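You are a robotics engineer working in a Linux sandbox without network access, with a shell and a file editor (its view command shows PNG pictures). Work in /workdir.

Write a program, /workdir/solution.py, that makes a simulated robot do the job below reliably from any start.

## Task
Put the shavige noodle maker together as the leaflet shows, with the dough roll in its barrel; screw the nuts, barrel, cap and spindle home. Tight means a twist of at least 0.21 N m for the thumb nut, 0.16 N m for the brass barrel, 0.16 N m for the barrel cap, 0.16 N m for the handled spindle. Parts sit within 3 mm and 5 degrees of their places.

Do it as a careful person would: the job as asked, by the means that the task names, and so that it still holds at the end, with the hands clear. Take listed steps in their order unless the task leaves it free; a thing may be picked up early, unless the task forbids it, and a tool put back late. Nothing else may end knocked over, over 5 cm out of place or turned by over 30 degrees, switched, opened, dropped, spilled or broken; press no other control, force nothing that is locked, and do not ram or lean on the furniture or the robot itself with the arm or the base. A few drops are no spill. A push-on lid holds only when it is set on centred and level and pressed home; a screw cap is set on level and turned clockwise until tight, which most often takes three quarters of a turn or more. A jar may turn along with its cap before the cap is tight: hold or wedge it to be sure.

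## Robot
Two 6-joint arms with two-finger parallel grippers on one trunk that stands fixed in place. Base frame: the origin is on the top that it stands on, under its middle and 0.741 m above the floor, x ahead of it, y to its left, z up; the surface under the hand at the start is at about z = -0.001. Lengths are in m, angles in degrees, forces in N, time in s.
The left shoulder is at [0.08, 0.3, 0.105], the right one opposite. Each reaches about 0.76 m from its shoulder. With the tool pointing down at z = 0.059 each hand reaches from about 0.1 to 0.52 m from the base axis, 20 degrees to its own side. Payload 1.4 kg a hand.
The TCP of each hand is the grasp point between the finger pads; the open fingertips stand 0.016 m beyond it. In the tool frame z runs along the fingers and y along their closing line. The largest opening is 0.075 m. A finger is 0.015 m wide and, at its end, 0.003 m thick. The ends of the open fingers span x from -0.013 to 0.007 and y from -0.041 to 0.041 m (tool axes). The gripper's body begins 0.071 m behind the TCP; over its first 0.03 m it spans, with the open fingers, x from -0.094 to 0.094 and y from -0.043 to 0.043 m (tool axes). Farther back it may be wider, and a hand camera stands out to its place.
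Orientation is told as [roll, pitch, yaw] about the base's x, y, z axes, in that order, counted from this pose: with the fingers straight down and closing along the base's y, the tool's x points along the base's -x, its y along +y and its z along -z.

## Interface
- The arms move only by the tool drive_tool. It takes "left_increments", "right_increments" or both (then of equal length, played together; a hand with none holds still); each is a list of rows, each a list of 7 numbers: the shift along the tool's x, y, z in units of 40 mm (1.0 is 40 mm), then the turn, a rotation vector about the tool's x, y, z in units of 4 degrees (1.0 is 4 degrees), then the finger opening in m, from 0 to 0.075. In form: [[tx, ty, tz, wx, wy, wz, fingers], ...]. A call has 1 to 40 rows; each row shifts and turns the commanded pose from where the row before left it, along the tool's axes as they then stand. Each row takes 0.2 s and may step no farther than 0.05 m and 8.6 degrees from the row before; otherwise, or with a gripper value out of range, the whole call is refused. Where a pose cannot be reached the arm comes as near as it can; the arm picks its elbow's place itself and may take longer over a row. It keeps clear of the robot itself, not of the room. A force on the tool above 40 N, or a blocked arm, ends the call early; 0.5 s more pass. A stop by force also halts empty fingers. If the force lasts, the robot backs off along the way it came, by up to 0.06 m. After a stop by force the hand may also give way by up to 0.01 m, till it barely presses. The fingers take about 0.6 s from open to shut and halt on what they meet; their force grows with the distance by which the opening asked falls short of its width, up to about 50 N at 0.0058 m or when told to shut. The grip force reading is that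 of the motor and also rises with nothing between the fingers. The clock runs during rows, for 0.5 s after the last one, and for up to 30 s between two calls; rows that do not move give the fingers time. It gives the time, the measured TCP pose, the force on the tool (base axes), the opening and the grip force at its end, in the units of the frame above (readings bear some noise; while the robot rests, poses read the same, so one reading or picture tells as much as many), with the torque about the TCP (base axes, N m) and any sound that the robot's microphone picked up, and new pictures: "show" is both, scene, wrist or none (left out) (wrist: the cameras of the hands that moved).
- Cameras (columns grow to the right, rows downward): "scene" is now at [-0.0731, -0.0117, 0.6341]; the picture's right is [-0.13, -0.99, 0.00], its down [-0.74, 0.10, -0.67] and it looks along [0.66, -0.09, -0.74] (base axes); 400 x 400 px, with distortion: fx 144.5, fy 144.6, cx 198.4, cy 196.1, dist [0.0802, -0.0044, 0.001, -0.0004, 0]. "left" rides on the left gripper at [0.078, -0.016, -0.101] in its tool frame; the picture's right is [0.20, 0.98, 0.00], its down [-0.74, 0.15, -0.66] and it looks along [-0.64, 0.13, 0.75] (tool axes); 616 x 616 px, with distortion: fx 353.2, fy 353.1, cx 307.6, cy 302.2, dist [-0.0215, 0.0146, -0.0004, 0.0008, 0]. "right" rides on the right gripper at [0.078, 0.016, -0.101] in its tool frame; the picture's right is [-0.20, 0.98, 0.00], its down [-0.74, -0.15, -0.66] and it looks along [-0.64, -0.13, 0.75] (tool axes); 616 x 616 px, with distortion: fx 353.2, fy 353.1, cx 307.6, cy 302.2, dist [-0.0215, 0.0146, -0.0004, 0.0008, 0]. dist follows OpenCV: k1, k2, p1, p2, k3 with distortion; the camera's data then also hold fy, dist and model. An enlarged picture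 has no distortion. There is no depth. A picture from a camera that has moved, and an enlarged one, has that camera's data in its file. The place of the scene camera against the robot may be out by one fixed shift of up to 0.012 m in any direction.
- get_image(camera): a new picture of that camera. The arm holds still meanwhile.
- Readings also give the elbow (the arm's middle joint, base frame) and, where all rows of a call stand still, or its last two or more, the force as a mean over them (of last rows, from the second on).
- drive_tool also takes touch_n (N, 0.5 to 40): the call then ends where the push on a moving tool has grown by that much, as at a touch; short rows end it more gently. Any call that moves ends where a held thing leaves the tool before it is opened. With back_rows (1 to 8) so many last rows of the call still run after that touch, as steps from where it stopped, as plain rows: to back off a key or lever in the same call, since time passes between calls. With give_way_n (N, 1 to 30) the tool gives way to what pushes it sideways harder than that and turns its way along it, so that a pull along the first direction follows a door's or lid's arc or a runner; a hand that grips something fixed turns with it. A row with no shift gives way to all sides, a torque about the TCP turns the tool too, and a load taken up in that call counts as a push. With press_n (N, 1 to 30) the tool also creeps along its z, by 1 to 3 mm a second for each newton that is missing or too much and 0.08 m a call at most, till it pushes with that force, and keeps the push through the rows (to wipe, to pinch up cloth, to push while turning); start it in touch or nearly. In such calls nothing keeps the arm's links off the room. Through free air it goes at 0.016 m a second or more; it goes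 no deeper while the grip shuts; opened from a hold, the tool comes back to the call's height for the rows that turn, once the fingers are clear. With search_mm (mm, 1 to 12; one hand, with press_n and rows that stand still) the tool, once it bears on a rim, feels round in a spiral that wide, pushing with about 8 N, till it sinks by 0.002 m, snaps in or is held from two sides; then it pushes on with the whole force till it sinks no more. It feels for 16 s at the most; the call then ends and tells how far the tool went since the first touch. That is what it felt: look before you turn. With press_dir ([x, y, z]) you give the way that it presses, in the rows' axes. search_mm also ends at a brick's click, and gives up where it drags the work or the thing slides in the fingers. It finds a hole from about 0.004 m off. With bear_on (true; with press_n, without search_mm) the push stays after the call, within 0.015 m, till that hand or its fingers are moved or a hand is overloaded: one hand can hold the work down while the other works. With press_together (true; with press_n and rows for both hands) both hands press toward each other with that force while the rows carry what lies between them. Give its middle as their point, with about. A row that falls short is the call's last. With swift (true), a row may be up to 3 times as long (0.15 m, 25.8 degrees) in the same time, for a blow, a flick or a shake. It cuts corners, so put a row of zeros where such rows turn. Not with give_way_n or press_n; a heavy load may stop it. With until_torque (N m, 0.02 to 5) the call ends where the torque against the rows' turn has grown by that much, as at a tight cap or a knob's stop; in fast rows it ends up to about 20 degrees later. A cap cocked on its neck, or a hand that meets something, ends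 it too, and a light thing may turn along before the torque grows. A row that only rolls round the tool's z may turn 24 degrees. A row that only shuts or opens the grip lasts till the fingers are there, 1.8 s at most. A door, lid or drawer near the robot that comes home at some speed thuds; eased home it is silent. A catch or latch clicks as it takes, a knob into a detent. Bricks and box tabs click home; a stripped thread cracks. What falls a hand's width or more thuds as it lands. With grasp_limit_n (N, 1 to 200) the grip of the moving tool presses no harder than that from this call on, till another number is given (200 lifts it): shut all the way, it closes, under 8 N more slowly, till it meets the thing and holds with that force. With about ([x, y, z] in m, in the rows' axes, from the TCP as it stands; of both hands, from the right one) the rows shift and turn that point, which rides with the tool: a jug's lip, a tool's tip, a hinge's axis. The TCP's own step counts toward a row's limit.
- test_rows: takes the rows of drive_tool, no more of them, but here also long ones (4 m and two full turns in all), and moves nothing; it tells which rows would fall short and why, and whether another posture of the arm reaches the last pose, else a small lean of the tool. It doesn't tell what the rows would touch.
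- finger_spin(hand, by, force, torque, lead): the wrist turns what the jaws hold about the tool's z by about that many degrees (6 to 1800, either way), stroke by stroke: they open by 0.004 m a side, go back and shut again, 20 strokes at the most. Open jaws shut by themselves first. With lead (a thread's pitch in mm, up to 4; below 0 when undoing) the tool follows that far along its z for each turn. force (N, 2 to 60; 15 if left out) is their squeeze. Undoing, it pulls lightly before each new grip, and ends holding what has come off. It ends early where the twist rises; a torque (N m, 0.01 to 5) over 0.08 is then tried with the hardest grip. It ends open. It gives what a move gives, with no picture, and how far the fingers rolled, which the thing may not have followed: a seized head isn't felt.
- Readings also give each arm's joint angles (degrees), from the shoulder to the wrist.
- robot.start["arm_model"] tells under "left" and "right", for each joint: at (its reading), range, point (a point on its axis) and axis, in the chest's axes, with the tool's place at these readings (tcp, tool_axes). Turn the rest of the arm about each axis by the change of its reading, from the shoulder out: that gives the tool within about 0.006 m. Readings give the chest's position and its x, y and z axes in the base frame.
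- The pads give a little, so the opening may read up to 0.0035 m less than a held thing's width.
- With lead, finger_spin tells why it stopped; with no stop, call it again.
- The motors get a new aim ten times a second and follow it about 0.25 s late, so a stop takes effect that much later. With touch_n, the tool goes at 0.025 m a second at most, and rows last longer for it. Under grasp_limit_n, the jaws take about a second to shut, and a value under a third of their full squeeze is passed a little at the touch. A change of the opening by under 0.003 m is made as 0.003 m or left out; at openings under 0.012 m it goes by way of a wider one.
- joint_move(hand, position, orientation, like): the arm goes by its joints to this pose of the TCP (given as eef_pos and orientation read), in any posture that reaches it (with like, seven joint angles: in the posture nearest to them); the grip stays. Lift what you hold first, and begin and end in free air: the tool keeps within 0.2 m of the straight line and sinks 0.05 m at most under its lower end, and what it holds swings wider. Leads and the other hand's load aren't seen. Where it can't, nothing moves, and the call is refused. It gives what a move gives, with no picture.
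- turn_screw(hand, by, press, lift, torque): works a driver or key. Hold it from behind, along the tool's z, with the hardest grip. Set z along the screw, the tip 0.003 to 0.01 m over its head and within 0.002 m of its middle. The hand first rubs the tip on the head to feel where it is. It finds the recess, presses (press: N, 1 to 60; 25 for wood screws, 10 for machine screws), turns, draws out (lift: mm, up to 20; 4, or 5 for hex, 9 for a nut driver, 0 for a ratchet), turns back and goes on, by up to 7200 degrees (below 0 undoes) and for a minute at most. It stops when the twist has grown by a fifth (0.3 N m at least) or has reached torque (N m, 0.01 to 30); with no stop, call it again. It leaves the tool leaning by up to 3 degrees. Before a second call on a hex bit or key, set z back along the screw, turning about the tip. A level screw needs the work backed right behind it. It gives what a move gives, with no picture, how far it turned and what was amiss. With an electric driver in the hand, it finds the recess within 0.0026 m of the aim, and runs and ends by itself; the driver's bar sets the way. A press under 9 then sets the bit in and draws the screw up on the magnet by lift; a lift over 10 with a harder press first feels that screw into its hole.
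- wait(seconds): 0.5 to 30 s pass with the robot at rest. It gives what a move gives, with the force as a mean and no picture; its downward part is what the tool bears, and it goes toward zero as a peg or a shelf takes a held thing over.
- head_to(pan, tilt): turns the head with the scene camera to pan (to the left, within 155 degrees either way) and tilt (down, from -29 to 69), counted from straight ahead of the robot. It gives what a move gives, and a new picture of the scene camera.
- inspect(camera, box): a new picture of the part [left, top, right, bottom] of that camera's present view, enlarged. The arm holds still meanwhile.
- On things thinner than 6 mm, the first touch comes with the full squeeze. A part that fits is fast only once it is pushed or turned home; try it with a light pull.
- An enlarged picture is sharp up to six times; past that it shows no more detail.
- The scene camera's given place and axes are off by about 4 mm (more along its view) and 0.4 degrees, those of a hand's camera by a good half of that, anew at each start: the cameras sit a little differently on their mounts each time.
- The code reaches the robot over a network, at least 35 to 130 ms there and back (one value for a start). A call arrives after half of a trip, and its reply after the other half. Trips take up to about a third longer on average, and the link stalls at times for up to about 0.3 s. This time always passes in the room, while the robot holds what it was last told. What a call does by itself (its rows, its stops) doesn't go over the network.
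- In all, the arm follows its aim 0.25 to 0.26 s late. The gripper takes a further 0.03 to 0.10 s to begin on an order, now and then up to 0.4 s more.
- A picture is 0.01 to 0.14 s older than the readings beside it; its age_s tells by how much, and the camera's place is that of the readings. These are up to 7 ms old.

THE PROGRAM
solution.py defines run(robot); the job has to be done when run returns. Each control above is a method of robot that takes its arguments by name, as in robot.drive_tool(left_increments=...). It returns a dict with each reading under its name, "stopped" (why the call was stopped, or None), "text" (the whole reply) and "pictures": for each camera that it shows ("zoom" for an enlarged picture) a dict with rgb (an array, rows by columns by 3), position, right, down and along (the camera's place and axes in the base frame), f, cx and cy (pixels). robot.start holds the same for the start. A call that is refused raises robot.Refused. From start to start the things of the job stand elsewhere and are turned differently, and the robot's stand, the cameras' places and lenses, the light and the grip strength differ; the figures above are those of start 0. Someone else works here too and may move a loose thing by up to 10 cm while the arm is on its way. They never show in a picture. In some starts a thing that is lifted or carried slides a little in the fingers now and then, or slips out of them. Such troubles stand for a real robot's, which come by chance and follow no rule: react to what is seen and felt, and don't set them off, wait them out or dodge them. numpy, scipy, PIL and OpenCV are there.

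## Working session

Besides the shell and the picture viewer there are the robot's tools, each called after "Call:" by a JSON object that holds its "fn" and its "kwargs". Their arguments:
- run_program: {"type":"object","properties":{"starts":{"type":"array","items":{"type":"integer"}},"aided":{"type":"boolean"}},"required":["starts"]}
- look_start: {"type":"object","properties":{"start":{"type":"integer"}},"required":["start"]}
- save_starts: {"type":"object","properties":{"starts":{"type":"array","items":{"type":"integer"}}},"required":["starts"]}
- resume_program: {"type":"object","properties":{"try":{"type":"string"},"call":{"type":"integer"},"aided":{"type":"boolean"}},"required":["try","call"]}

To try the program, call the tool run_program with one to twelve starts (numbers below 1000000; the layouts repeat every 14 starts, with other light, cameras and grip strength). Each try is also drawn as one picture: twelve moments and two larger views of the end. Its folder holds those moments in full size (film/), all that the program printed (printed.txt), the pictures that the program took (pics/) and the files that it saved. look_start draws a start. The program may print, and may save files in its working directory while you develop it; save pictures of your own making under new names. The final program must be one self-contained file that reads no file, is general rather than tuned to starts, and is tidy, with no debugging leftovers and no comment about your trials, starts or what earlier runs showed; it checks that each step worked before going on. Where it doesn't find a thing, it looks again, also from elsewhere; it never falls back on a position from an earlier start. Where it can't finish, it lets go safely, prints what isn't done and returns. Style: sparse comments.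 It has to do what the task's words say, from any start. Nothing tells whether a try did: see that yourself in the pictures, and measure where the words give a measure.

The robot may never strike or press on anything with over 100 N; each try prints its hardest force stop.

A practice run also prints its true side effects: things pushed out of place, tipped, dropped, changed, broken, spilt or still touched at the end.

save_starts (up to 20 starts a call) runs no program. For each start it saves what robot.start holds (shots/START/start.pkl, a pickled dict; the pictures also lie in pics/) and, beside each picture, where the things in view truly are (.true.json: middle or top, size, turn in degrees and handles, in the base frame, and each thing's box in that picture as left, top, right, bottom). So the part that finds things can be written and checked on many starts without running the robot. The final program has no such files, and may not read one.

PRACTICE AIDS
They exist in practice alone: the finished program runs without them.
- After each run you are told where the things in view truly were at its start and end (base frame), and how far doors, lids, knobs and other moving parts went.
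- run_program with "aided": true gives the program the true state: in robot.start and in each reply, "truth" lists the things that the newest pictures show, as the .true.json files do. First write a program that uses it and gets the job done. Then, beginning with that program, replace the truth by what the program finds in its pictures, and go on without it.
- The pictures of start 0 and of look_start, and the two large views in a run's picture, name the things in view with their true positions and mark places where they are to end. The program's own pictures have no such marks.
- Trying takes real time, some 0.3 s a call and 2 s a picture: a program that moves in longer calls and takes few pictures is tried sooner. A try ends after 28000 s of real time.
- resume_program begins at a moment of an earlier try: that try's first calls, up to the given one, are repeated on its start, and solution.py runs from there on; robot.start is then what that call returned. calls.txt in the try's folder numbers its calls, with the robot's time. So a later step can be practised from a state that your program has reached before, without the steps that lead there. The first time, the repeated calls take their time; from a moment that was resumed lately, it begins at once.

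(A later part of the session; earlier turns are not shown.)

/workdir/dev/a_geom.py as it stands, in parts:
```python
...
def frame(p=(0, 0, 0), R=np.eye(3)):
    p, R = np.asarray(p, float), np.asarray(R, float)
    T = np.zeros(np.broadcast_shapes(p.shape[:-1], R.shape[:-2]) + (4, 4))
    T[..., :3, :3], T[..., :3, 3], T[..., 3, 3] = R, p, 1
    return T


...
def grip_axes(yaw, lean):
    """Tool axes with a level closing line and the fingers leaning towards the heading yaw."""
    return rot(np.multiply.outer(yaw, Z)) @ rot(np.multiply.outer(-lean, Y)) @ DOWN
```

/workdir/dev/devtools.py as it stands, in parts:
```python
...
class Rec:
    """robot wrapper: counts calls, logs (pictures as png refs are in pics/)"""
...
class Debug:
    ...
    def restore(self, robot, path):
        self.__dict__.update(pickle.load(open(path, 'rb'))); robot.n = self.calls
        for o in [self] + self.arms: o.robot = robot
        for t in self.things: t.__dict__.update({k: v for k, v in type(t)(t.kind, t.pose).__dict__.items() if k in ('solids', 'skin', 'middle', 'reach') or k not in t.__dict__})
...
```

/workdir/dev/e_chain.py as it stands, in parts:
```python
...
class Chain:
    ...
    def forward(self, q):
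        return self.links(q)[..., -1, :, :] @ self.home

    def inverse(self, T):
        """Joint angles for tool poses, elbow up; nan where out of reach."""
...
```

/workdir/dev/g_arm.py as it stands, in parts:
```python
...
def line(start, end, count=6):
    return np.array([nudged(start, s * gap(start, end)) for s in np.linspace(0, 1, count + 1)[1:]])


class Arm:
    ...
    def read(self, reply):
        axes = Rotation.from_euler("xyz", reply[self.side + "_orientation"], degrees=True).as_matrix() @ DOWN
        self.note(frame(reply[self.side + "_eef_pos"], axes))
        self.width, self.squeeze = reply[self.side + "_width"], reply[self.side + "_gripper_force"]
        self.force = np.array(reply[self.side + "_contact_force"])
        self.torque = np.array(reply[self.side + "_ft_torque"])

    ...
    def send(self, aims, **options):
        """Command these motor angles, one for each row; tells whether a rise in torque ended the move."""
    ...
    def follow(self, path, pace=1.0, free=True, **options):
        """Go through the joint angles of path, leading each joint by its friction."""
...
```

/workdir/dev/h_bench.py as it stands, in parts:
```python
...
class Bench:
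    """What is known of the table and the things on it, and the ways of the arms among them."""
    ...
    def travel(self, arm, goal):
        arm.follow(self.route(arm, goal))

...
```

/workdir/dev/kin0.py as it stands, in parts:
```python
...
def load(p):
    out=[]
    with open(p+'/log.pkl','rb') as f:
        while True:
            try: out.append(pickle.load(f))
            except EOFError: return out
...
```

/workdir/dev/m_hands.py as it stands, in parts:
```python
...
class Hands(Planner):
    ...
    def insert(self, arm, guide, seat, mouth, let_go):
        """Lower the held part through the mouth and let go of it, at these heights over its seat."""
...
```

```bash
cd /workdir && cat dev/devtools.py dev/fake.py tools/dry.py tools/par.sh tools/last.sh tools/show.py tools/ed.py; ls runs | tail -12; ls runs/032_start0 runs/032_start0/film; cat solution.py
```

```text
import os, time, pickle
from d_vision import *
np.set_printoptions(precision=2, suppress=True, linewidth=200)
U = np.r_[[MM] * 3, [DEG] * 3]


class Rec:
    """robot wrapper: counts calls, logs (pictures as png refs are in pics/)"""
    def __init__(s, robot):
        s.r = robot; s.start = robot.start; s.Refused = robot.Refused; s.n = 0; s.t = 0; s.truth = []; s.real = 0; s.last = robot.start
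        s.f = open('calls.log', 'w')
    def __getattr__(s, n):
        if n.startswith('__'): raise AttributeError(n)
        def f(**k):
            s.n += 1; t = time.time()
            r = getattr(s.r, n)(**k); s.real += time.time() - t
            s.t = r.get('time', s.t); s.truth = r.get('truth') or s.truth; s.last = r
            extra = [l for l in r['text'].split('\n') if not l.startswith(('time', 'left_', 'right_', 'chest', 'head', 'left joints', 'right joints', 'truth'))]
            print(s.n, s.t, n, {a: (len(b) if a.endswith('increments') else b) for a, b in k.items()}, r.get('stopped'), ' | '.join(extra)[:300], file=s.f, flush=True)
            return r
        return f


def overlay(view, bodies, sz=420, gamma=.7):
    ls = [Outline(s, T, view, 7) for s, T in bodies]; px = np.vstack([l.pixels for l in ls] + [np.zeros((0, 2))])
    H, W = view.rgb.shape[:2]; s = sz / max(W, H)
    im = cv2.resize((255 * (view.rgb / 255.) ** gamma).astype(np.uint8), None, fx=s, fy=s, interpolation=cv2.INTER_AREA)
    for l, c in zip(ls, [(255, 0, 0), (0, 255, 0), (0, 255, 255), (255, 0, 255)] * 20):
        for u in (l.pixels + .5) * s - .5: cv2.circle(im, tuple(np.round(u * 16).astype(int)), 9, c, -1, cv2.LINE_AA, 4)
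    return im


class Debug:
    def log(self, *a):
        with open('log.txt', 'a') as f:
            print('%d %.0fs' % (self.robot.n, self.robot.t), *[round(float(x), 2) if isinstance(x, (float, np.floating)) else x for x in a], file=f)
    def debug(self, tag, view, things, fit):
        os.makedirs('dbg', exist_ok=True)
        first = things[0]; rel = [(t.kind, inv(first.pose) @ t.pose) for t in things]
        others = [(t.kind, t.pose) for t in self.things if t not in things and norm(t.pose[:3, 3] - first.pose[:3, 3]) < .2]
        name = 'dbg/%04d_%s_%s' % (self.robot.n, tag, first.kind)
        self.log('  ', tag, first.kind, 'score %.2f seen %.2f' % (fit.score, fit.seen), gap(first.pose, fit.pose) / U)
        pickle.dump(dict(jpg=cv2.imencode('.jpg', view.rgb, [cv2.IMWRITE_JPEG_QUALITY, 97, cv2.IMWRITE_JPEG_SAMPLING_FACTOR, cv2.IMWRITE_JPEG_SAMPLING_FACTOR_444])[1], f=view.f, centre=view.centre, pose=view.pose,
                         screens=[T for _, T in view.screens], rel=rel, others=others, guess=first.pose, fit=fit.pose, score=fit.score, truth=self.robot.truth), open(name + '.pkl', 'wb'))
    def save(self, name):
        r = self.robot; self.log('SAVE', name)
        for o in [self] + self.arms: o.robot = None
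        self.calls = r.n
        pickle.dump(self.__dict__, open('state_%s.pkl' % name, 'wb'))
        for o in [self] + self.arms: o.robot = r
    def restore(self, robot, path):
        self.__dict__.update(pickle.load(open(path, 'rb'))); robot.n = self.calls
        for o in [self] + self.arms: o.robot = robot
        for t in self.things: t.__dict__.update({k: v for k, v in type(t)(t.kind, t.pose).__dict__.items() if k in ('solids', 'skin', 'middle', 'reach') or k not in t.__dict__})
    def debug_plan(self, plan):
        os.makedirs('dbg', exist_ok=True); im = plan.rgb.copy()
        for t in self.things:
            for u in Outline(t.solids, t.pose, plan, 4).pixels.round().astype(int): im[u[1], u[0]] = (255, 0, 0)
        r, c = np.nonzero(plan.valid[::8, ::8]); cv2.imwrite('dbg/%04d_plan.jpg' % self.robot.n, im[r.min() * 8:r.max() * 8, c.min() * 8:c.max() * 8, ::-1])
        pickle.dump((cv2.imencode('.jpg', plan.rgb, [cv2.IMWRITE_JPEG_QUALITY, 97, cv2.IMWRITE_JPEG_SAMPLING_FACTOR, cv2.IMWRITE_JPEG_SAMPLING_FACTOR_444])[1], plan.f, plan.table, plan.pose, np.packbits(plan.valid), [(t.kind, t.pose) for t in self.things]), open('dbg/%04d.plan' % self.robot.n, 'wb'))
"""Offline stand-in: kinematic robot without pictures."""
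from i_sight import *
import pickle
class Fake:
    class Refused(Exception): pass
    def __init__(s,layout):
        s.start=pickle.load(open('/workdir/shots/%d/start.pkl'%layout,'rb')); s.state={k:v for k,v in s.start.items() if k.startswith(('left_','right_'))}; s.n=0; s.t=0; s.truth=[]
    def drive_tool(s,**k):
        s.n+=1
        for side in ('left','right'):
            rows=k.get(side+'_increments')
            if not rows: continue
            T=frame(s.state[side+'_eef_pos'],Rotation.from_euler('xyz',s.state[side+'_orientation'],degrees=True).as_matrix()@DOWN)
            m=3 if k.get('swift') else 1
            for r in np.array(rows):
                assert norm(r[:3])*.04<=.05*m and norm(r[3:6])*4<=8.6*m and 0<=r[6]<=.075
                T=T@frame(r[:3]*.04,rot(r[3:6]*4*DEG))
            s.t+=.2*len(rows)+.6
            s.state[side+'_eef_pos']=T[:3,3]; s.state[side+'_orientation']=Rotation.from_matrix(T[:3,:3]@DOWN).as_euler('xyz',degrees=True); s.state[side+'_width']=r[6] if r[6] else getattr(s,'grip',0)
        return dict(s.state,stopped=None,text='')
# dry run of the whole job on the kinematic stand-in with perfect vision
import sys,traceback; sys.path.insert(0,'/workdir/dev')
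from offl import *
class F: pass
class Dry(Job):
    def look(s,*a): return None
    def match(s,t,view,prior,guesses=(),anchor=None):
        f=F(); f.pose=t.pose.copy(); f.score=f.seen=1.; return f
    def pick(s,arm,part,hold,width): s.robot.grip=width-.001; super().pick(arm,part,hold,width)
    def embrace(s,arc,*a): s.robot.grip=arc.band[2]*MM-.001; super().embrace(arc,*a)
    def tighten(s,arc,kind,pitch): arc.arm.shut(50); arc.sweep(arc.yaw-20*DEG,.7,pitch); arc.strain(.4); return True
Arm.FRICTION=Arm.PLAY=np.zeros(6)
for l in map(int,sys.argv[1:]):
    t0=time.time(); s=world(Dry,l); out=[]
    s.log=lambda *a: a[0]=='move' and out.append('%s%s %s l%d'%(a[1][:4],'*' if a[2]=='stop' else '','LR'[a[3]],a[5])) or a[0]=='wrench' and out.append(str(np.round(a[2:])))
    for k,p in (('sieve',(.143,-.377)),('piston',(.138,-.402))):
        if s.missing([k]): s.things.append(Thing(k,frame((*p,s.table))))
    try:
        for st in STEPS: s.step(*st)
        for a in s.arms: s.park(a)
    except Exception: print(traceback.format_exc()[-900:])
    print(l,' | '.join(out),'cpu %.0fs sim %.0fs calls %d'%(time.time()-t0,s.robot.t,s.robot.n))
#!/bin/bash
# par.sh script : run script on layouts 0-13 in two processes
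export OMP_NUM_THREADS=1 OPENBLAS_NUM_THREADS=1
python $1 0 1 2 3 4 5 6 > /tmp/p0.txt 2>&1 &
python $1 7 8 9 10 11 12 13 > /tmp/p1.txt 2>&1; wait; cat /tmp/p0.txt /tmp/p1.txt
#!/bin/bash
# last.sh run [n] : log of the last step
grep -v "^  *File\|^    \|Traceback\|^$" /workdir/runs/$1/log.txt | tac | sed '/s STEP/q' | tac | head -${2:-30} | cut -c1-130
# show.py run cols size pattern... : overlays of debug fits -> v/a.png
import sys,glob,pickle,os; sys.path.insert(0,'/workdir/dev'); sys.path.insert(0,'/workdir/tools')
from f_body import *
from devtools import overlay, U
from lm import mont
def get(f):
    d=pickle.load(open(f,'rb')); sc=[(s,T) for s,T in zip([FINGERS[-1],FINGERS[1],PALM]*2,d['screens'])]
    v=View(cv2.imdecode(d['jpg'],1),d['f'],d['centre'],d['pose'],sc+[(SHAPES[k],T) for k,T in d['others']])
    return d,v,[Group(SHAPES[k],T) for k,T in d['rel']]
if __name__=='__main__':
    raw='raw' in sys.argv; fs=[f for p in sys.argv[4:] for f in sorted(glob.glob(f'/workdir/runs/{sys.argv[1]}/dbg/*{p}*.pkl'))]; ims=[]
    fs=fs[:int(os.environ.get('N',24))]
    for f in fs:
        d,v,s=get(f); ims.append(overlay(v,[] if raw else [(s,d['fit'])],int(sys.argv[3])))
    mont(ims,int(sys.argv[2]),int(sys.argv[3]),[f.split('/')[-3][9:]+' '+os.path.basename(f)[:-4] for f in fs])
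def sub(f,a,b):
    f='/workdir/dev/'+f; s=open(f).read(); assert a in s,(f,a); open(f,'w').write(s.replace(a,b))
def between(f,a,b,new):
    f='/workdir/dev/'+f; s=open(f).read(); i=s.index(a); j=s.index(b,i+1) if b else len(s); open(f,'w').write(s[:i]+new+s[j:])
031_start11
031_start12
031_start13
031_start7
031_start8
031_start9
032_start0
032_start10
032_start2
032_start7
033_start10
033_start2
runs/032_start0:
calls.log
calls.txt
dbg
film
film.png
log.txt
pics
printed.txt
solution.py
state_0.pkl
state_1.pkl
state_2.pkl
state_3.pkl
state_4.pkl

runs/032_start0/film:
00_0s.png
01_12s.png
02_39s.png
03_61s.png
04_84s.png
05_98s.png
06_127s.png
07_144s.png
08_184s.png
09_213s.png
10_251s.png
11_274s.png
import sys, traceback; sys.path.insert(0,'/workdir/dev')
from o_job import *
from devtools import *
def run(robot):
    e=Bench(Rec(robot)); a=e.arms[1]; out=[]
    for p,yaw,lean in (((.3,-.3,.2),0,25),((.45,-.25,.2),40,35),((.25,-.1,.16),0,10),((.4,-.45,.22),-80,60),((.302,-.301,.203),0,25)):
        a.follow([a.chain.inverse(frame(p,grip_axes(yaw*DEG,lean*DEG)))]); rows=[np.r_[a.aim,a.motors]]
        for s in [1]*9+[-1]*13+[1]*11:
            a.send([a.aim+s*.25*DEG]); rows.append(np.r_[a.aim,a.motors])
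        out.append(rows)
    np.save('steps.npy',np.array(out)/DEG)
```

View /workdir/start0/pics/000_scene.png

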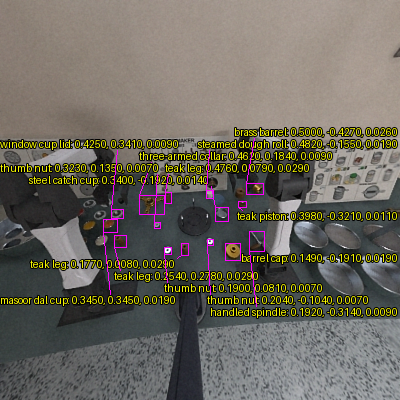

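```bash
cd /workdir && for r in 032_start0 032_start2 032_start10; do echo == $r; tools/last.sh $r 46; done
```

```text
== 032_start0
179 264s STEP 4 collar
179 264s move collar goal 0 lean 15.0 49.0 cost 0.84 0.28 1.2 0.0
181 268s    check collar score 0.75 seen 0.94 [ 0.02  0.93  0.49  0.28 -0.26  0.2 ]
183 270s    check collar score 0.73 seen 0.91 [-0.26 -0.22  0.49  0.08 -0.09 -0.13]
183 270s miss [ 0.77 -0.64 -2.5   0.49 -0.04 -0.11]
184 271s miss [ 0.22 -0.36  2.02  0.46 -0.33 -0.31]
185 272s miss [ 0.04 -0.31  2.01  0.47 -0.29 -0.31]
187 274s shut 58.5 40.1
a_geom.Trouble: the fingers did not close on the collar
187 274s 251.6 35.86
== 032_start2
407 708s STEP 9 barrel
407 708s move barrel goal 1 lean -67.5 49.0 cost 1.11 0.1 6.62 0.0
409 712s    check barrel score 0.78 seen 1.00 [-5.82 -6.6  -1.23  0.02  0.   -0.57]
411 714s    check barrel score 0.72 seen 1.00 [-0.03 -0.25  0.4  -0.    0.05 -0.06]
411 714s miss [-0.49 -0.58 -1.85 -0.2   0.01 -0.09]
412 715s miss [-0.41 -0.26 -1.21 -0.01 -0.07 -0.29]
413 716s shut 48.8 33.9
416 724s    held barrel score 0.76 seen 0.93 [-0.88 -1.03 -0.49 -0.31  0.5  -0.02]
416 724s    target collar score 0.61 seen 0.12 [-1.34  2.24  0.48  0.01  0.06 -0.11]
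418 725s    held barrel score 0.78 seen 0.92 [ 0.02 -0.01 -0.   -0.03 -0.02  0.  ]
418 725s    target collar score 0.65 seen 0.21 [-0.27 -1.39  0.14  0.01 -0.03  0.17]
418 725s align [ 0.25  2.28  6.19  2.92  0.14 -0.  ]
420 726s    held barrel score 0.78 seen 0.93 [-0.03  0.04 -0.03  0.04  0.03 -0.  ]
420 726s    target collar score 0.64 seen 0.20 [ 0.17 -0.04 -0.43 -0.06  0.01 -0.06]
420 726s align [ 1.47  1.46  5.17  2.49 -0.32 -0.  ]
422 728s    held barrel score 0.77 seen 0.93 [-0.01 -0.02  0.02  0.    0.01 -0.  ]
422 728s    target collar score 0.65 seen 0.19 [-0.28  0.12 -0.09  0.04  0.02  0.08]
422 728s align [ 1.99  1.09  4.93  2.34 -0.61 -0.  ]
424 728s    held barrel score 0.78 seen 0.93 [-0.01 -0.    0.01  0.01  0.01 -0.  ]
424 728s    target collar score 0.67 seen 0.18 [ 0.28 -0.16 -0.1  -0.1   0.1  -0.07]
424 728s align [ 2.54  0.77  4.69  2.1  -0.65 -0.  ]
426 730s    held barrel score 0.77 seen 0.93 [ 0.01  0.01 -0.01 -0.01 -0.    0.  ]
426 730s    target collar score 0.64 seen 0.18 [-0.13  0.15 -0.17  0.05 -0.02  0.01]
426 730s align [ 2.57  0.75  4.56  2.12 -0.72 -0.  ]
428 731s    held barrel score 0.79 seen 0.93 [ 0.01  0.01 -0.01 -0.   -0.02  0.  ]
428 731s    target collar score 0.66 seen 0.19 [ 0.1  -0.12  0.28  0.05 -0.05 -0.04]
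428 731s align [ 1.43  1.53  5.52  2.47 -0.46 -0.  ]
430 732s    held barrel score 0.79 seen 0.93 [ 0.   -0.01  0.01  0.   -0.    0.  ]
430 732s    target collar score 0.69 seen 0.19 [-0.06  0.3  -0.06 -0.01 -0.02  0.04]
430 732s align [ 1.39  1.63  5.31  2.44 -0.47 -0.  ]
432 733s    held barrel score 0.77 seen 0.93 [ 0.   -0.02  0.   -0.02  0.   -0.  ]
432 733s    target collar score 0.66 seen 0.19 [ 0.02 -0.07  0.16 -0.04 -0.03  0.03]
432 733s align [ 1.4   1.6   5.48  2.43 -0.51 -0.  ]
434 734s    held barrel score 0.78 seen 0.93 [-0.01  0.01  0.    0.01  0.01 -0.  ]
434 734s    target collar score 0.65 seen 0.19 [-0.11  0.16 -0.39 -0.01  0.07  0.03]
434 734s align [ 2.04  1.26  4.83  2.24 -0.67 -0.  ]
436 735s    held barrel score 0.79 seen 0.93 [-0.03  0.06 -0.02  0.02  0.01 -0.  ]
436 735s    target collar score 0.66 seen 0.18 [ 0.04 -0.03 -0.15 -0.04 -0.05  0.09]
436 735s align [ 3.25  0.38  5.67  1.78 -1.    0.  ]
438 736s    held barrel score 0.79 seen 0.93 [ 0.   -0.04  0.01 -0.01  0.    0.  ]
438 736s    target collar score 0.65 seen 0.18 [-0.15 -0.19  0.15  0.04  0.04 -0.08]
438 736s align [ 3.16  0.42  5.86  1.9  -0.96 -0.  ]
440 736s    held barrel score 0.78 seen 0.93 [ 0.    0.02 -0.01  0.01  0.   -0.  ]
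440 736s    target collar score 0.63 seen 0.18 [ 0.19 -0.01 -0.05 -0.04 -0.03  0.01]
440 736s align [ 2.96  0.62  5.32  2.02 -0.67 -0.  ]
442 738s    held barrel score 0.80 seen 0.93 [ 0.01 -0.06  0.01 -0.04 -0.    0.  ]
== 032_start10
486 839s STEP 11 piston
486 839s move piston goal 1 lean 22.5 14.0 cost 0.74 0.35 2.11 0.0
488 844s    check piston score 0.83 seen 1.00 [-6.32 -7.1   0.83  0.07  0.57  0.  ]
490 846s    check piston score 0.73 seen 0.97 [ 0.15  0.36 -0.47  0.11 -0.01 -0.  ]
490 846s miss [-2.03  3.6  -3.14  0.43  0.29  0.04]
491 847s miss [-1.08  2.43 -2.3   0.22  0.02  0.12]
492 848s miss [-0.91  2.36 -2.21  0.2   0.   -0.14]
494 850s shut 12.8 16.1
497 855s    held piston score 0.77 seen 0.92 [-0.23 -0.13 -0.73  0.07 -0.35  0.  ]
497 855s    target barrel score 0.76 seen 0.68 [ 0.16 -0.16 -0.61  0.   -0.26 -0.  ]
499 857s    held piston score 0.73 seen 0.91 [-0.24  0.09  0.16  0.06  0.17  0.  ]
499 857s    target barrel score 0.72 seen 0.75 [ 0.02 -0.71  0.49 -0.08  0.29 -0.  ]
499 857s align [ 3.69 -1.64 -1.01 -0.34  0.11  0.  ]
501 858s    held piston score 0.75 seen 0.91 [-0.06  0.03  0.04 -0.01  0.04  0.  ]
501 858s    target barrel score 0.78 seen 0.64 [ 0.24  0.32 -0.22  0.05 -0.15  0.  ]
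501 858s align [ 2.6  -0.45  1.42 -0.03 -0.78  0.  ]
503 859s    held piston score 0.73 seen 0.91 [ 0.    0.   -0.   -0.01  0.    0.  ]
503 859s    target barrel score 0.74 seen 0.76 [-0.14  0.06  0.09  0.03  0.24  0.  ]
503 859s align [ 2.44 -0.46  2.26 -0.02 -0.73 -0.  ]
505 860s    held piston score 0.73 seen 0.91 [ 0.01 -0.02 -0.02  0.01  0.   -0.  ]
505 860s    target barrel score 0.75 seen 0.76 [-0.06  0.04 -0.01  0.01  0.02  0.  ]
505 860s align [ 2.41 -0.46  2.28 -0.02 -0.72 -0.  ]
507 861s    held piston score 0.73 seen 0.91 [ 0.02 -0.01 -0.01 -0.02 -0.02  0.  ]
507 861s    target barrel score 0.73 seen 0.76 [ 0.   -0.01  0.02 -0.01 -0.01  0.  ]
507 861s align [ 2.37 -0.43  2.31 -0.01 -0.71 -0.  ]
509 862s    held piston score 0.74 seen 0.91 [-0.   -0.    0.01 -0.02  0.01  0.  ]
509 862s    target barrel score 0.74 seen 0.76 [ 0.02  0.   -0.02  0.01 -0.    0.  ]
509 862s align [ 2.39 -0.44  2.28  0.02 -0.72 -0.  ]
511 863s    held piston score 0.73 seen 0.91 [-0.   -0.   -0.    0.01 -0.01 -0.  ]
511 863s    target barrel score 0.75 seen 0.76 [ 0.   -0.    0.01 -0.    0.    0.  ]
511 863s align [ 2.4  -0.44  2.28  0.01 -0.7  -0.  ]
513 864s    held piston score 0.74 seen 0.91 [-0.01  0.01  0.01  0.    0.02 -0.  ]
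513 864s    target barrel score 0.75 seen 0.76 [-0.    0.    0.01  0.   -0.01  0.  ]
513 864s align [ 2.4  -0.44  2.28  0.01 -0.72 -0.  ]
515 866s    held piston score 0.73 seen 0.91 [-0.01  0.    0.   -0.01  0.02  0.  ]
515 866s    target barrel score 0.74 seen 0.76 [ 0.   -0.   -0.   -0.   -0.01  0.  ]
515 866s align [ 2.41 -0.44  2.28  0.02 -0.75 -0.  ]
517 867s    held piston score 0.74 seen 0.91 [-0.01 -0.01  0.   -0.    0.   -0.  ]
517 867s    target barrel score 0.75 seen 0.76 [ 0.01  0.01 -0.    0.01 -0.    0.  ]
517 867s align [ 2.42 -0.43  2.27  0.02 -0.76 -0.  ]
519 868s    held piston score 0.73 seen 0.91 [ 0.02 -0.01 -0.01 -0.01 -0.02  0.  ]
519 868s    target barrel score 0.74 seen 0.76 [-0.05  0.02  0.02  0.02  0.02  0.  ]
519 868s align [ 2.38 -0.43  2.3   0.06 -0.71 -0.  ]
521 869s    held piston score 0.74 seen 0.91 [ 0.01  0.    0.01 -0.01 -0.01  0.  ]
521 869s    target barrel score 0.74 seen 0.76 [ 0.04 -0.04 -0.01 -0.03 -0.03  0.  ]
521 869s align [ 2.38 -0.42  2.29  0.03 -0.73 -0.  ]
```

```bash
cd /workdir && python -c "
import numpy as np
np.set_printoptions(precision=2,suppress=True,linewidth=220)
for r in ('033_start2',):
    d=np.load(f'runs/{r}/steps.npy')
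    for k in (0,1):
        for j in range(6):
            print('j',j+1,'lag',(d[k,:,j]-d[k,:,6+j]))
        print()
"; head -30 runs/032_start2/log.txt | cut -c1-170
```

```text
j 1 lag [ 0.17  0.44  0.09  0.45  0.3   0.33  0.17  0.08  0.46  0.05  0.05 -0.15 -0.23 -0.25 -0.24 -0.36 -0.13 -0.41 -0.08 -0.05  0.03 -0.15 -0.2  -0.21  0.15  0.34  0.47  0.22  0.17  0.12 -0.15  0.    0.01  0.29]
j 2 lag [-0.69 -0.25  0.07  0.16  0.14  0.43  0.53  0.32  0.45  0.18 -0.12 -0.36 -0.53 -0.55 -0.18 -0.3  -0.31 -0.49 -0.52 -0.43 -0.67 -0.52 -0.43 -0.19 -0.03  0.25  0.34  0.24  0.41  0.35  0.42  0.16  0.24  0.45]
j 3 lag [ 0.68  0.5   0.45  0.76  0.67  0.33  0.46  0.45  0.1   0.23 -0.01 -0.25 -0.4  -0.57 -0.95 -0.63 -0.67 -0.28 -0.54 -0.45 -0.22 -0.45 -0.62 -0.37 -0.1   0.11  0.27  0.54  0.16  0.13  0.17  0.34  0.44  0.42]
j 4 lag [-0.59 -0.29 -0.11  0.04  0.09  0.39  0.5   0.44  0.62  0.5   0.29  0.01 -0.21 -0.46 -0.29 -0.44 -0.52 -0.68 -0.54 -0.46 -0.8  -0.76 -0.74 -0.38 -0.15  0.11  0.39  0.38  0.54  0.57  0.7   0.64  0.5   0.56]
j 5 lag [ 0.58  0.68  0.11  0.51  0.45  0.46  0.45  0.25  0.67  0.44  0.31 -0.02 -0.19 -0.37 -0.31 -0.55 -0.21 -0.6  -0.25 -0.21 -0.22 -0.49 -0.44 -0.36 -0.06  0.26  0.32  0.37  0.53  0.55  0.2   0.43  0.25  0.66]
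j 6 lag [-0.15  0.21  0.01  0.36  0.16  0.29  0.17 -0.    0.37  0.36  0.15 -0.04 -0.32 -0.63 -0.54 -0.48 -0.29 -0.38 -0.19 -0.46 -0.23 -0.16 -0.24 -0.14  0.21  0.41  0.3   0.37  0.26  0.24 -0.16 -0.01 -0.08  0.29]

j 1 lag [-0.08  0.16  0.16  0.16  0.23  0.33  0.24  0.29  0.24  0.35  0.2  -0.02 -0.09 -0.17 -0.22 -0.22 -0.05  0.06  0.12 -0.19 -0.29 -0.17 -0.02 -0.06  0.1   0.13  0.15  0.14  0.24  0.18  0.34  0.12  0.34  0.34]
j 2 lag [ 0.98  0.6   0.81  0.67  0.61  0.69  0.75  0.65  0.87  0.93  0.67  0.4   0.12 -0.06 -0.34 -0.5  -0.73 -0.69 -0.65 -0.69 -0.59 -0.84 -0.87 -0.54 -0.28 -0.14  0.1   0.3   0.53  0.4   0.45  0.7   0.6   0.5 ]
j 3 lag [-1.05 -0.39 -0.07  0.1   0.26  0.21  0.03  0.37  0.24  0.41  0.05 -0.19 -0.45 -0.61 -0.49 -0.39 -0.54 -0.54 -0.54  0.01 -0.21 -0.32 -0.28 -0.11  0.07  0.4   0.63  0.76  0.49  0.38  0.58  0.21  0.34  0.23]
j 4 lag [-0.49 -0.23  0.04  0.2   0.22  0.24  0.38  0.36  0.58  0.38  0.11 -0.05 -0.14 -0.33 -0.61 -0.32 -0.6  -0.56 -0.69 -0.55 -0.5  -0.76 -0.63 -0.32 -0.19 -0.    0.19 -0.05  0.17 -0.23 -0.02  0.26  0.3   0.46]
j 5 lag [-0.76 -0.38 -0.21 -0.06  0.18  0.37  0.43  0.35  0.34  0.38  0.16 -0.02 -0.27 -0.29 -0.47 -0.33 -0.    0.01  0.23 -0.19 -0.31 -0.34 -0.18 -0.01  0.11  0.29  0.27  0.35  0.5   0.38  0.68  0.13  0.49  0.27]
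j 6 lag [-0.9  -0.43 -0.32 -0.16  0.16  0.36  0.24  0.14  0.35  0.44  0.23 -0.02 -0.23 -0.22 -0.4  -0.4  -0.16 -0.22 -0.03 -0.43 -0.57 -0.17 -0.14  0.09  0.26  0.14 -0.07  0.14  0.08  0.09  0.28  0.01  0.37  0.24]

30 46s found base 0.82 [ 302.66 -255.83   45.22] [ 0.01 -0.01  1.  ]
31 46s    base base score 0.44 seen 1.00 [ 1.25 -0.46 -2.11  0.1  -0.05 -0.16]
34 66s fingers 0.88 [0.08 0.42 0.41]
35 66s    base base score 0.67 seen 1.00 [ -0.46   0.26 -15.18   0.99  -0.98  -1.3 ]
35 66s reconcile [0. 0. 0. 0. 0. 0.] [ 297.71 -263.84   -7.99]
37 70s fingers 0.77 [0.09 0.02 0.04]
38 70s    base base score 0.82 seen 0.94 [ 1.41  2.98 -2.74  0.95 -0.04 -0.01]
38 70s reconcile [0.09 0.04 0.07 0.25 0.29 0.13] [ 299.81 -263.79   -6.13]
40 77s fingers 0.81 [-0.14 -0.03  0.08]
41 77s    base base score 0.79 seen 1.00 [ 0.62 -0.34  0.48  0.12 -0.03  0.08]
41 77s reconcile [0.14 0.17 0.26 0.28 0.39 0.21] [ 300.6  -264.14   -5.8 ]
43 81s fingers 0.88 [-0.08 -0.2   0.05]
44 81s    base base score 0.73 seen 1.00 [ 0.64 -0.1   1.77 -0.09 -0.05  0.17]
44 81s reconcile [0.61 0.57 1.14 0.24 0.22 0.41] [ 299.85 -264.2    -6.16]
46 84s fingers 0.87 [-0.02 -0.24 -0.08]
47 84s    base base score 0.77 seen 1.00 [-0.22 -0.94  0.15 -0.    0.11 -0.07]
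47 84s reconcile [0.81 0.57 1.02 0.19 0.3  0.39] [ 299.46 -263.88   -4.92]
49 86s    base base score 0.57 seen 1.00 [ 0.83  0.83  0.78  0.02 -0.06  0.14]
49 86s reconcile [0.84 0.92 0.91 0.2  0.28 0.43] [ 299.1  -263.92   -4.91]
51 89s    base base score 0.74 seen 1.00 [ 0.51  0.85 -0.54  0.13 -0.03  0.05]
51 89s reconcile [0.89 0.97 1.   0.3  0.23 0.38] [ 299.15 -263.63   -4.51]
53 91s    base base score 0.58 seen 1.00 [-0.13  0.26 -0.52  0.05 -0.07  0.  ]
53 91s reconcile [0.86 0.89 0.98 0.29 0.21 0.33] [ 299.   -263.62   -4.51]
53 91s left offsets [-0.   -0.66 -0.12 -0.57 -1.22  2.1 ] mount [-0.12 -0.71 -0.59]
56 104s fingers 0.9 [-4.19  0.79  1.59]
57 104s    base base score 0.78 seen 0.99 [ 2.75  4.17 -3.3   0.81  1.04 -0.84]
57 104s reconcile [0.81 0.84 0.92 0.27 0.2  0.31] [ 300.28 -262.45   -5.23]
59 110s fingers 0.82 [-0.06 -0.    0.54]
60 110s    base base score 0.81 seen 1.00 [-0.38  3.38  0.75  0.26  0.1   0.21]
60 110s reconcile [0.78 0.79 0.88 0.28 0.19 0.36] [ 299.23 -262.05   -4.41]
```

```bash
cd /workdir && cat > solution.py <<'EOF'
import sys, traceback; sys.path.insert(0,'/workdir/dev')
from o_job import *
from devtools import *
def run(robot):
    e=Bench(Rec(robot)); a=e.arms[1]
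    def bias(tag):
        q=a.aim.copy(); lags=[]
        for s in (1,-1,1,-1):
            a.send([q-s*1.5*DEG]+list(np.linspace(q-s*1.5*DEG,q+s*1.0*DEG,6))); lags.append(a.aim-a.motors)
        a.send([q]); lags=np.array(lags)/DEG
        print(tag,'bias',lags.mean(0),'fric',(lags[::2].mean(0)-lags[1::2].mean(0))/2)
    def go(p,yaw,lean,pace=1,**k): 
        a.bias=np.zeros(6); return a.follow(a.chain.inverse(line(a.tool,frame(p,grip_axes(yaw*DEG,lean*DEG)))),pace,False,**k)
    A,B=(.3,-.1,.15),(.4,-.4,.18)
    go((.4,-.3,.2),0,25); go(A,80,15); bias('start')
    for pace,k in ((2.5,dict(swift=True)),(.7,{})):
        print('stopped',go(A,-20,15,pace,until_torque=.02,**k), a.q/DEG); bias('after stop')
        go(B,0,25); bias('far'); go(A,80,15)
    go(A,-20,15,2.5,until_torque=.02,swift=True)
    T=a.chain.forward(a.motors)
    r=e.robot.joint_move(hand='right',position=T[:3,3].tolist(),orientation=Rotation.from_matrix(T[:3,:3]@DOWN).as_euler('xyz',degrees=True).tolist())
    a.aim=a.motors; a.read(r); print((a.aim-a.motors)/DEG); bias('after joint_move'); go(B,0,25); bias('far')
EOF
```

```text
(no output)
```

Call:
{"fn": "run_program", "kwargs": {"starts": [10]}}

```text
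start 10: the program ran to its end; ended at 99 s after 46 calls; force stops 0; side effects: none; picture: runs/034_start10/film.png
truly, at the start (base frame, m): steel catch cup middle [0.058, -0.578, 0.013], turned -86.0 degrees; teak leg middle [0.243, -0.066, 0.028], turned 138.0 degrees; teak leg middle [0.42, -0.02, 0.028], turned -164.0 degrees; teak leg middle [0.222, -0.191, 0.028], turned 34.0 degrees; three-armed collar middle [0.424, -0.134, 0.008], turned -13.0 degrees; noodle sieve middle [0.211, -0.526, 0.004], turned 36.0 degrees; steamed dough roll middle [0.446, -0.312, 0.016], turned -173.0 degrees; teak piston middle [0.16, -0.649, 0.011], turned -163.0 degrees; thumb nut middle [0.251, -0.015, 0.006], turned 111.0 degrees; thumb nut middle [0.168, -0.1, 0.006], turned -85.0 degrees; thumb nut middle [0.155, -0.446, 0.006], turned -122.0 degrees; brass barrel middle [0.321, -0.475, 0.036], turned 100.0 degrees; barrel cap middle [0.291, -0.581, 0.019], turned 82.0 degrees; handled spindle middle [0.405, -0.646, 0.037], turned -2.0 degrees; chilli powder cup middle [0.411, 0.215, 0.018], turned 88.0 degrees; round spice tin middle [0.341, 0.372, 0.031], turned -92.0 degrees
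truly, at the end (base frame, m): steel catch cup middle [0.058, -0.578, 0.013], turned -86.0 degrees; teak leg middle [0.243, -0.066, 0.028], turned 138.0 degrees; teak leg middle [0.42, -0.02, 0.028], turned -164.0 degrees; teak leg middle [0.222, -0.191, 0.028], turned 34.0 degrees; three-armed collar middle [0.424, -0.134, 0.008], turned -13.0 degrees; steamed dough roll middle [0.446, -0.312, 0.016], turned -173.0 degrees; teak piston middle [0.16, -0.649, 0.011], turned -163.0 degrees; thumb nut middle [0.251, -0.015, 0.006], turned 111.0 degrees; thumb nut middle [0.168, -0.1, 0.006], turned -85.0 degrees; brass barrel middle [0.321, -0.475, 0.036], turned 100.0 degrees; chilli powder cup middle [0.411, 0.215, 0.018], turned 88.0 degrees; round spice tin middle [0.341, 0.372, 0.031], turned -92.0 degrees; cardamom cup middle [0.331, 0.218, 0.018], turned 88.0 degrees; window cup lid middle [0.491, 0.213, 0.008], turned 88.0 degrees; mustard seed cup middle [0.251, 0.22, 0.018], turned 88.0 degrees; window cup lid middle [0.409, 0.135, 0.008], turned 88.0 degrees
start bias [-0.03 -0.23 -0.08 -0.04 -0.06 -0.06] fric [0.3  0.71 0.53 0.74 0.58 0.4 ]
stopped False [ 39.9    6.62  90.82  74.88 103.03  59.22]
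after stop bias [ 0.08 -0.07 -0.23  0.17 -0.04  0.14] fric [0.36 0.6  0.49 0.67 0.58 0.43]
far bias [-0.02 -0.19 -0.22  0.15 -0.05 -0.01] fric [0.31 0.59 0.68 0.66 0.45 0.41]
stopped False [ 40.03   6.57  91.13  74.5  103.08  58.92]
after stop bias [-0.07 -0.07 -0.38  0.22 -0.07 -0.05] fric [0.28 0.64 0.61 0.7  0.6  0.38]
far bias [ 0.08 -0.04 -0.26  0.09  0.    0.03] fric [0.33 0.73 0.6  0.71 0.43 0.46]
[0.11 0.01 0.03 0.02 0.15 0.12]
after joint_move bias [ 0.01 -0.03 -0.15  0.08 -0.05  0.  ] fric [0.36 0.76 0.37 0.76 0.52 0.39]
far bias [ 0.02 -0.05 -0.27  0.01  0.06 -0.06] fric [0.39 0.79 0.45 0.75 0.58 0.47]
```

```bash
cd /workdir && grep SAVE runs/032_start10/log.txt | tail -3; grep -n "torque grew" runs/032_start10/calls.log | cut -c1-120; cat > solution.py <<'EOF'
import sys, traceback; sys.path.insert(0,'/workdir/dev')
from o_job import *
from devtools import *
class E(Job,Debug): pass
def run(robot):
    e=E.__new__(E); e.restore(Rec(robot),'../032_start10/state_11.pkl'); a=e.arms[1]
    print('believed',a.bias/DEG)
    def bias(tag):
        q=a.aim.copy(); lags=[]
        for s in (1,-1,1,-1):
            a.send([q-s*1.5*DEG]+list(np.linspace(q-s*1.5*DEG,q+s*1.0*DEG,6))); lags.append(a.aim-a.motors)
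        a.send([q]); lags=np.array(lags)/DEG
        print(tag,'bias',lags.mean(0),'fric',(lags[::2].mean(0)-lags[1::2].mean(0))/2)
    def go(p,yaw,lean): 
        a.bias=np.zeros(6); e.travel(a,a.chain.inverse(frame(p,grip_axes(yaw*DEG,lean*DEG))))
    A,B=(.3,-.15,.22),(.2,-.6,.18)
    bias('here'); go(A,30,35); bias('A'); go(B,-70,25); bias('B')
    T=a.chain.forward(a.motors); T=inv(a.chain.stand)@T
    r=e.robot.joint_move(hand='right',position=T[:3,3].tolist(),orientation=Rotation.from_matrix(T[:3,:3]@DOWN).as_euler('xyz',degrees=True).tolist())
    a.aim=a.motors; a.read(r); print((a.aim-a.motors)/DEG); bias('after joint_move'); go(A,30,35); bias('A')
EOF
```

```text
423 742s SAVE 9
465 817s SAVE 10
486 839s SAVE 11
243:243 413.7 drive_tool {'right_increments': 40, 'until_torque': 0.25} stopped in row 13 (right hand): the torque grew 
313:313 557.8 drive_tool {'right_increments': 40, 'until_torque': 0.25} stopped in row 14 (right hand): the torque grew 
385:385 704.4 drive_tool {'right_increments': 40, 'until_torque': 0.25} stopped in row 14 (right hand): the torque grew 
460:460 812.4 drive_tool {'right_increments': 40, 'until_torque': 0.25} stopped in row 11 (right hand): the torque grew 
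```

Call:
{"fn": "resume_program", "kwargs": {"try": "032_start10", "call": 486}}

```text
start 10: the program ran to its end; ended at 897 s after 29 calls; force stops 0; side effects: none; picture: runs/035_start10/film.png
truly, at the start (base frame, m): steel catch cup middle [0.058, -0.578, 0.013], turned -86.0 degrees; teak leg middle [0.243, -0.066, 0.028], turned 138.0 degrees; teak leg middle [0.42, -0.02, 0.028], turned -164.0 degrees; teak leg middle [0.222, -0.191, 0.028], turned 34.0 degrees; three-armed collar middle [0.424, -0.134, 0.008], turned -13.0 degrees; noodle sieve middle [0.211, -0.526, 0.004], turned 36.0 degrees; steamed dough roll middle [0.446, -0.312, 0.016], turned -173.0 degrees; teak piston middle [0.16, -0.649, 0.011], turned -163.0 degrees; thumb nut middle [0.251, -0.015, 0.006], turned 111.0 degrees; thumb nut middle [0.168, -0.1, 0.006], turned -85.0 degrees; thumb nut middle [0.155, -0.446, 0.006], turned -122.0 degrees; brass barrel middle [0.321, -0.475, 0.036], turned 100.0 degrees; barrel cap middle [0.291, -0.581, 0.019], turned 82.0 degrees; handled spindle middle [0.405, -0.646, 0.037], turned -2.0 degrees; chilli powder cup middle [0.411, 0.215, 0.018], turned 88.0 degrees; round spice tin middle [0.341, 0.372, 0.031], turned -92.0 degrees
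truly, at the end (base frame, m): steel catch cup middle [0.321, -0.338, 0.025], turned 9.0 degrees; teak leg middle [0.288, -0.394, 0.04], turned 64.0 degrees; teak leg middle [0.388, -0.339, 0.04], turned 137.0 degrees; teak leg middle [0.291, -0.279, 0.04], turned 23.0 degrees; three-armed collar middle [0.339, -0.338, 0.08], turned -91.0 degrees; steamed dough roll middle [0.323, -0.337, 0.116], turned 126.0 degrees; thumb nut middle [0.388, -0.339, 0.086], turned 11.0 degrees; thumb nut middle [0.287, -0.394, 0.086], turned 175.0 degrees; thumb nut middle [0.29, -0.28, 0.086], turned -48.0 degrees; brass barrel middle [0.322, -0.338, 0.116], turned 119.0 degrees; barrel cap middle [0.291, -0.581, 0.019], turned 82.0 degrees; press base middle [0.322, -0.338, 0.046], turned -92.0 degrees; masoor dal cup middle [0.327, 0.058, 0.018], turned 88.0 degrees; urad dal cup middle [0.247, 0.06, 0.018], turned 88.0 degrees; window cup lid middle [0.407, 0.055, 0.008], turned 88.0 degrees; black cover knob middle [0.487, 0.053, 0.012], turned 88.0 degrees
believed [ 0.29  0.04 -0.52  0.25  0.12  0.83]
here bias [ 0.13 -0.07 -0.01  0.11  0.17  0.79] fric [0.14 0.51 0.44 0.77 0.39 0.33]
A bias [-0.11  0.73 -0.65 -0.21  0.26  0.57] fric [0.28 0.5  0.49 0.82 0.56 0.43]
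B bias [-0.33 -0.74  0.51  0.06  0.22  0.33] fric [0.37 0.67 0.46 0.67 0.53 0.46]
[-0.01  0.05 -0.04  0.08 -0.11 -0.  ]
after joint_move bias [ 0.01 -0.12  0.01  0.02 -0.1   0.  ] fric [0.22 0.69 0.42 0.77 0.35 0.4 ]
A bias [-0.06  0.03 -0.2   0.08 -0.07 -0.1 ] fric [0.34 0.43 0.69 0.75 0.61 0.47]
```

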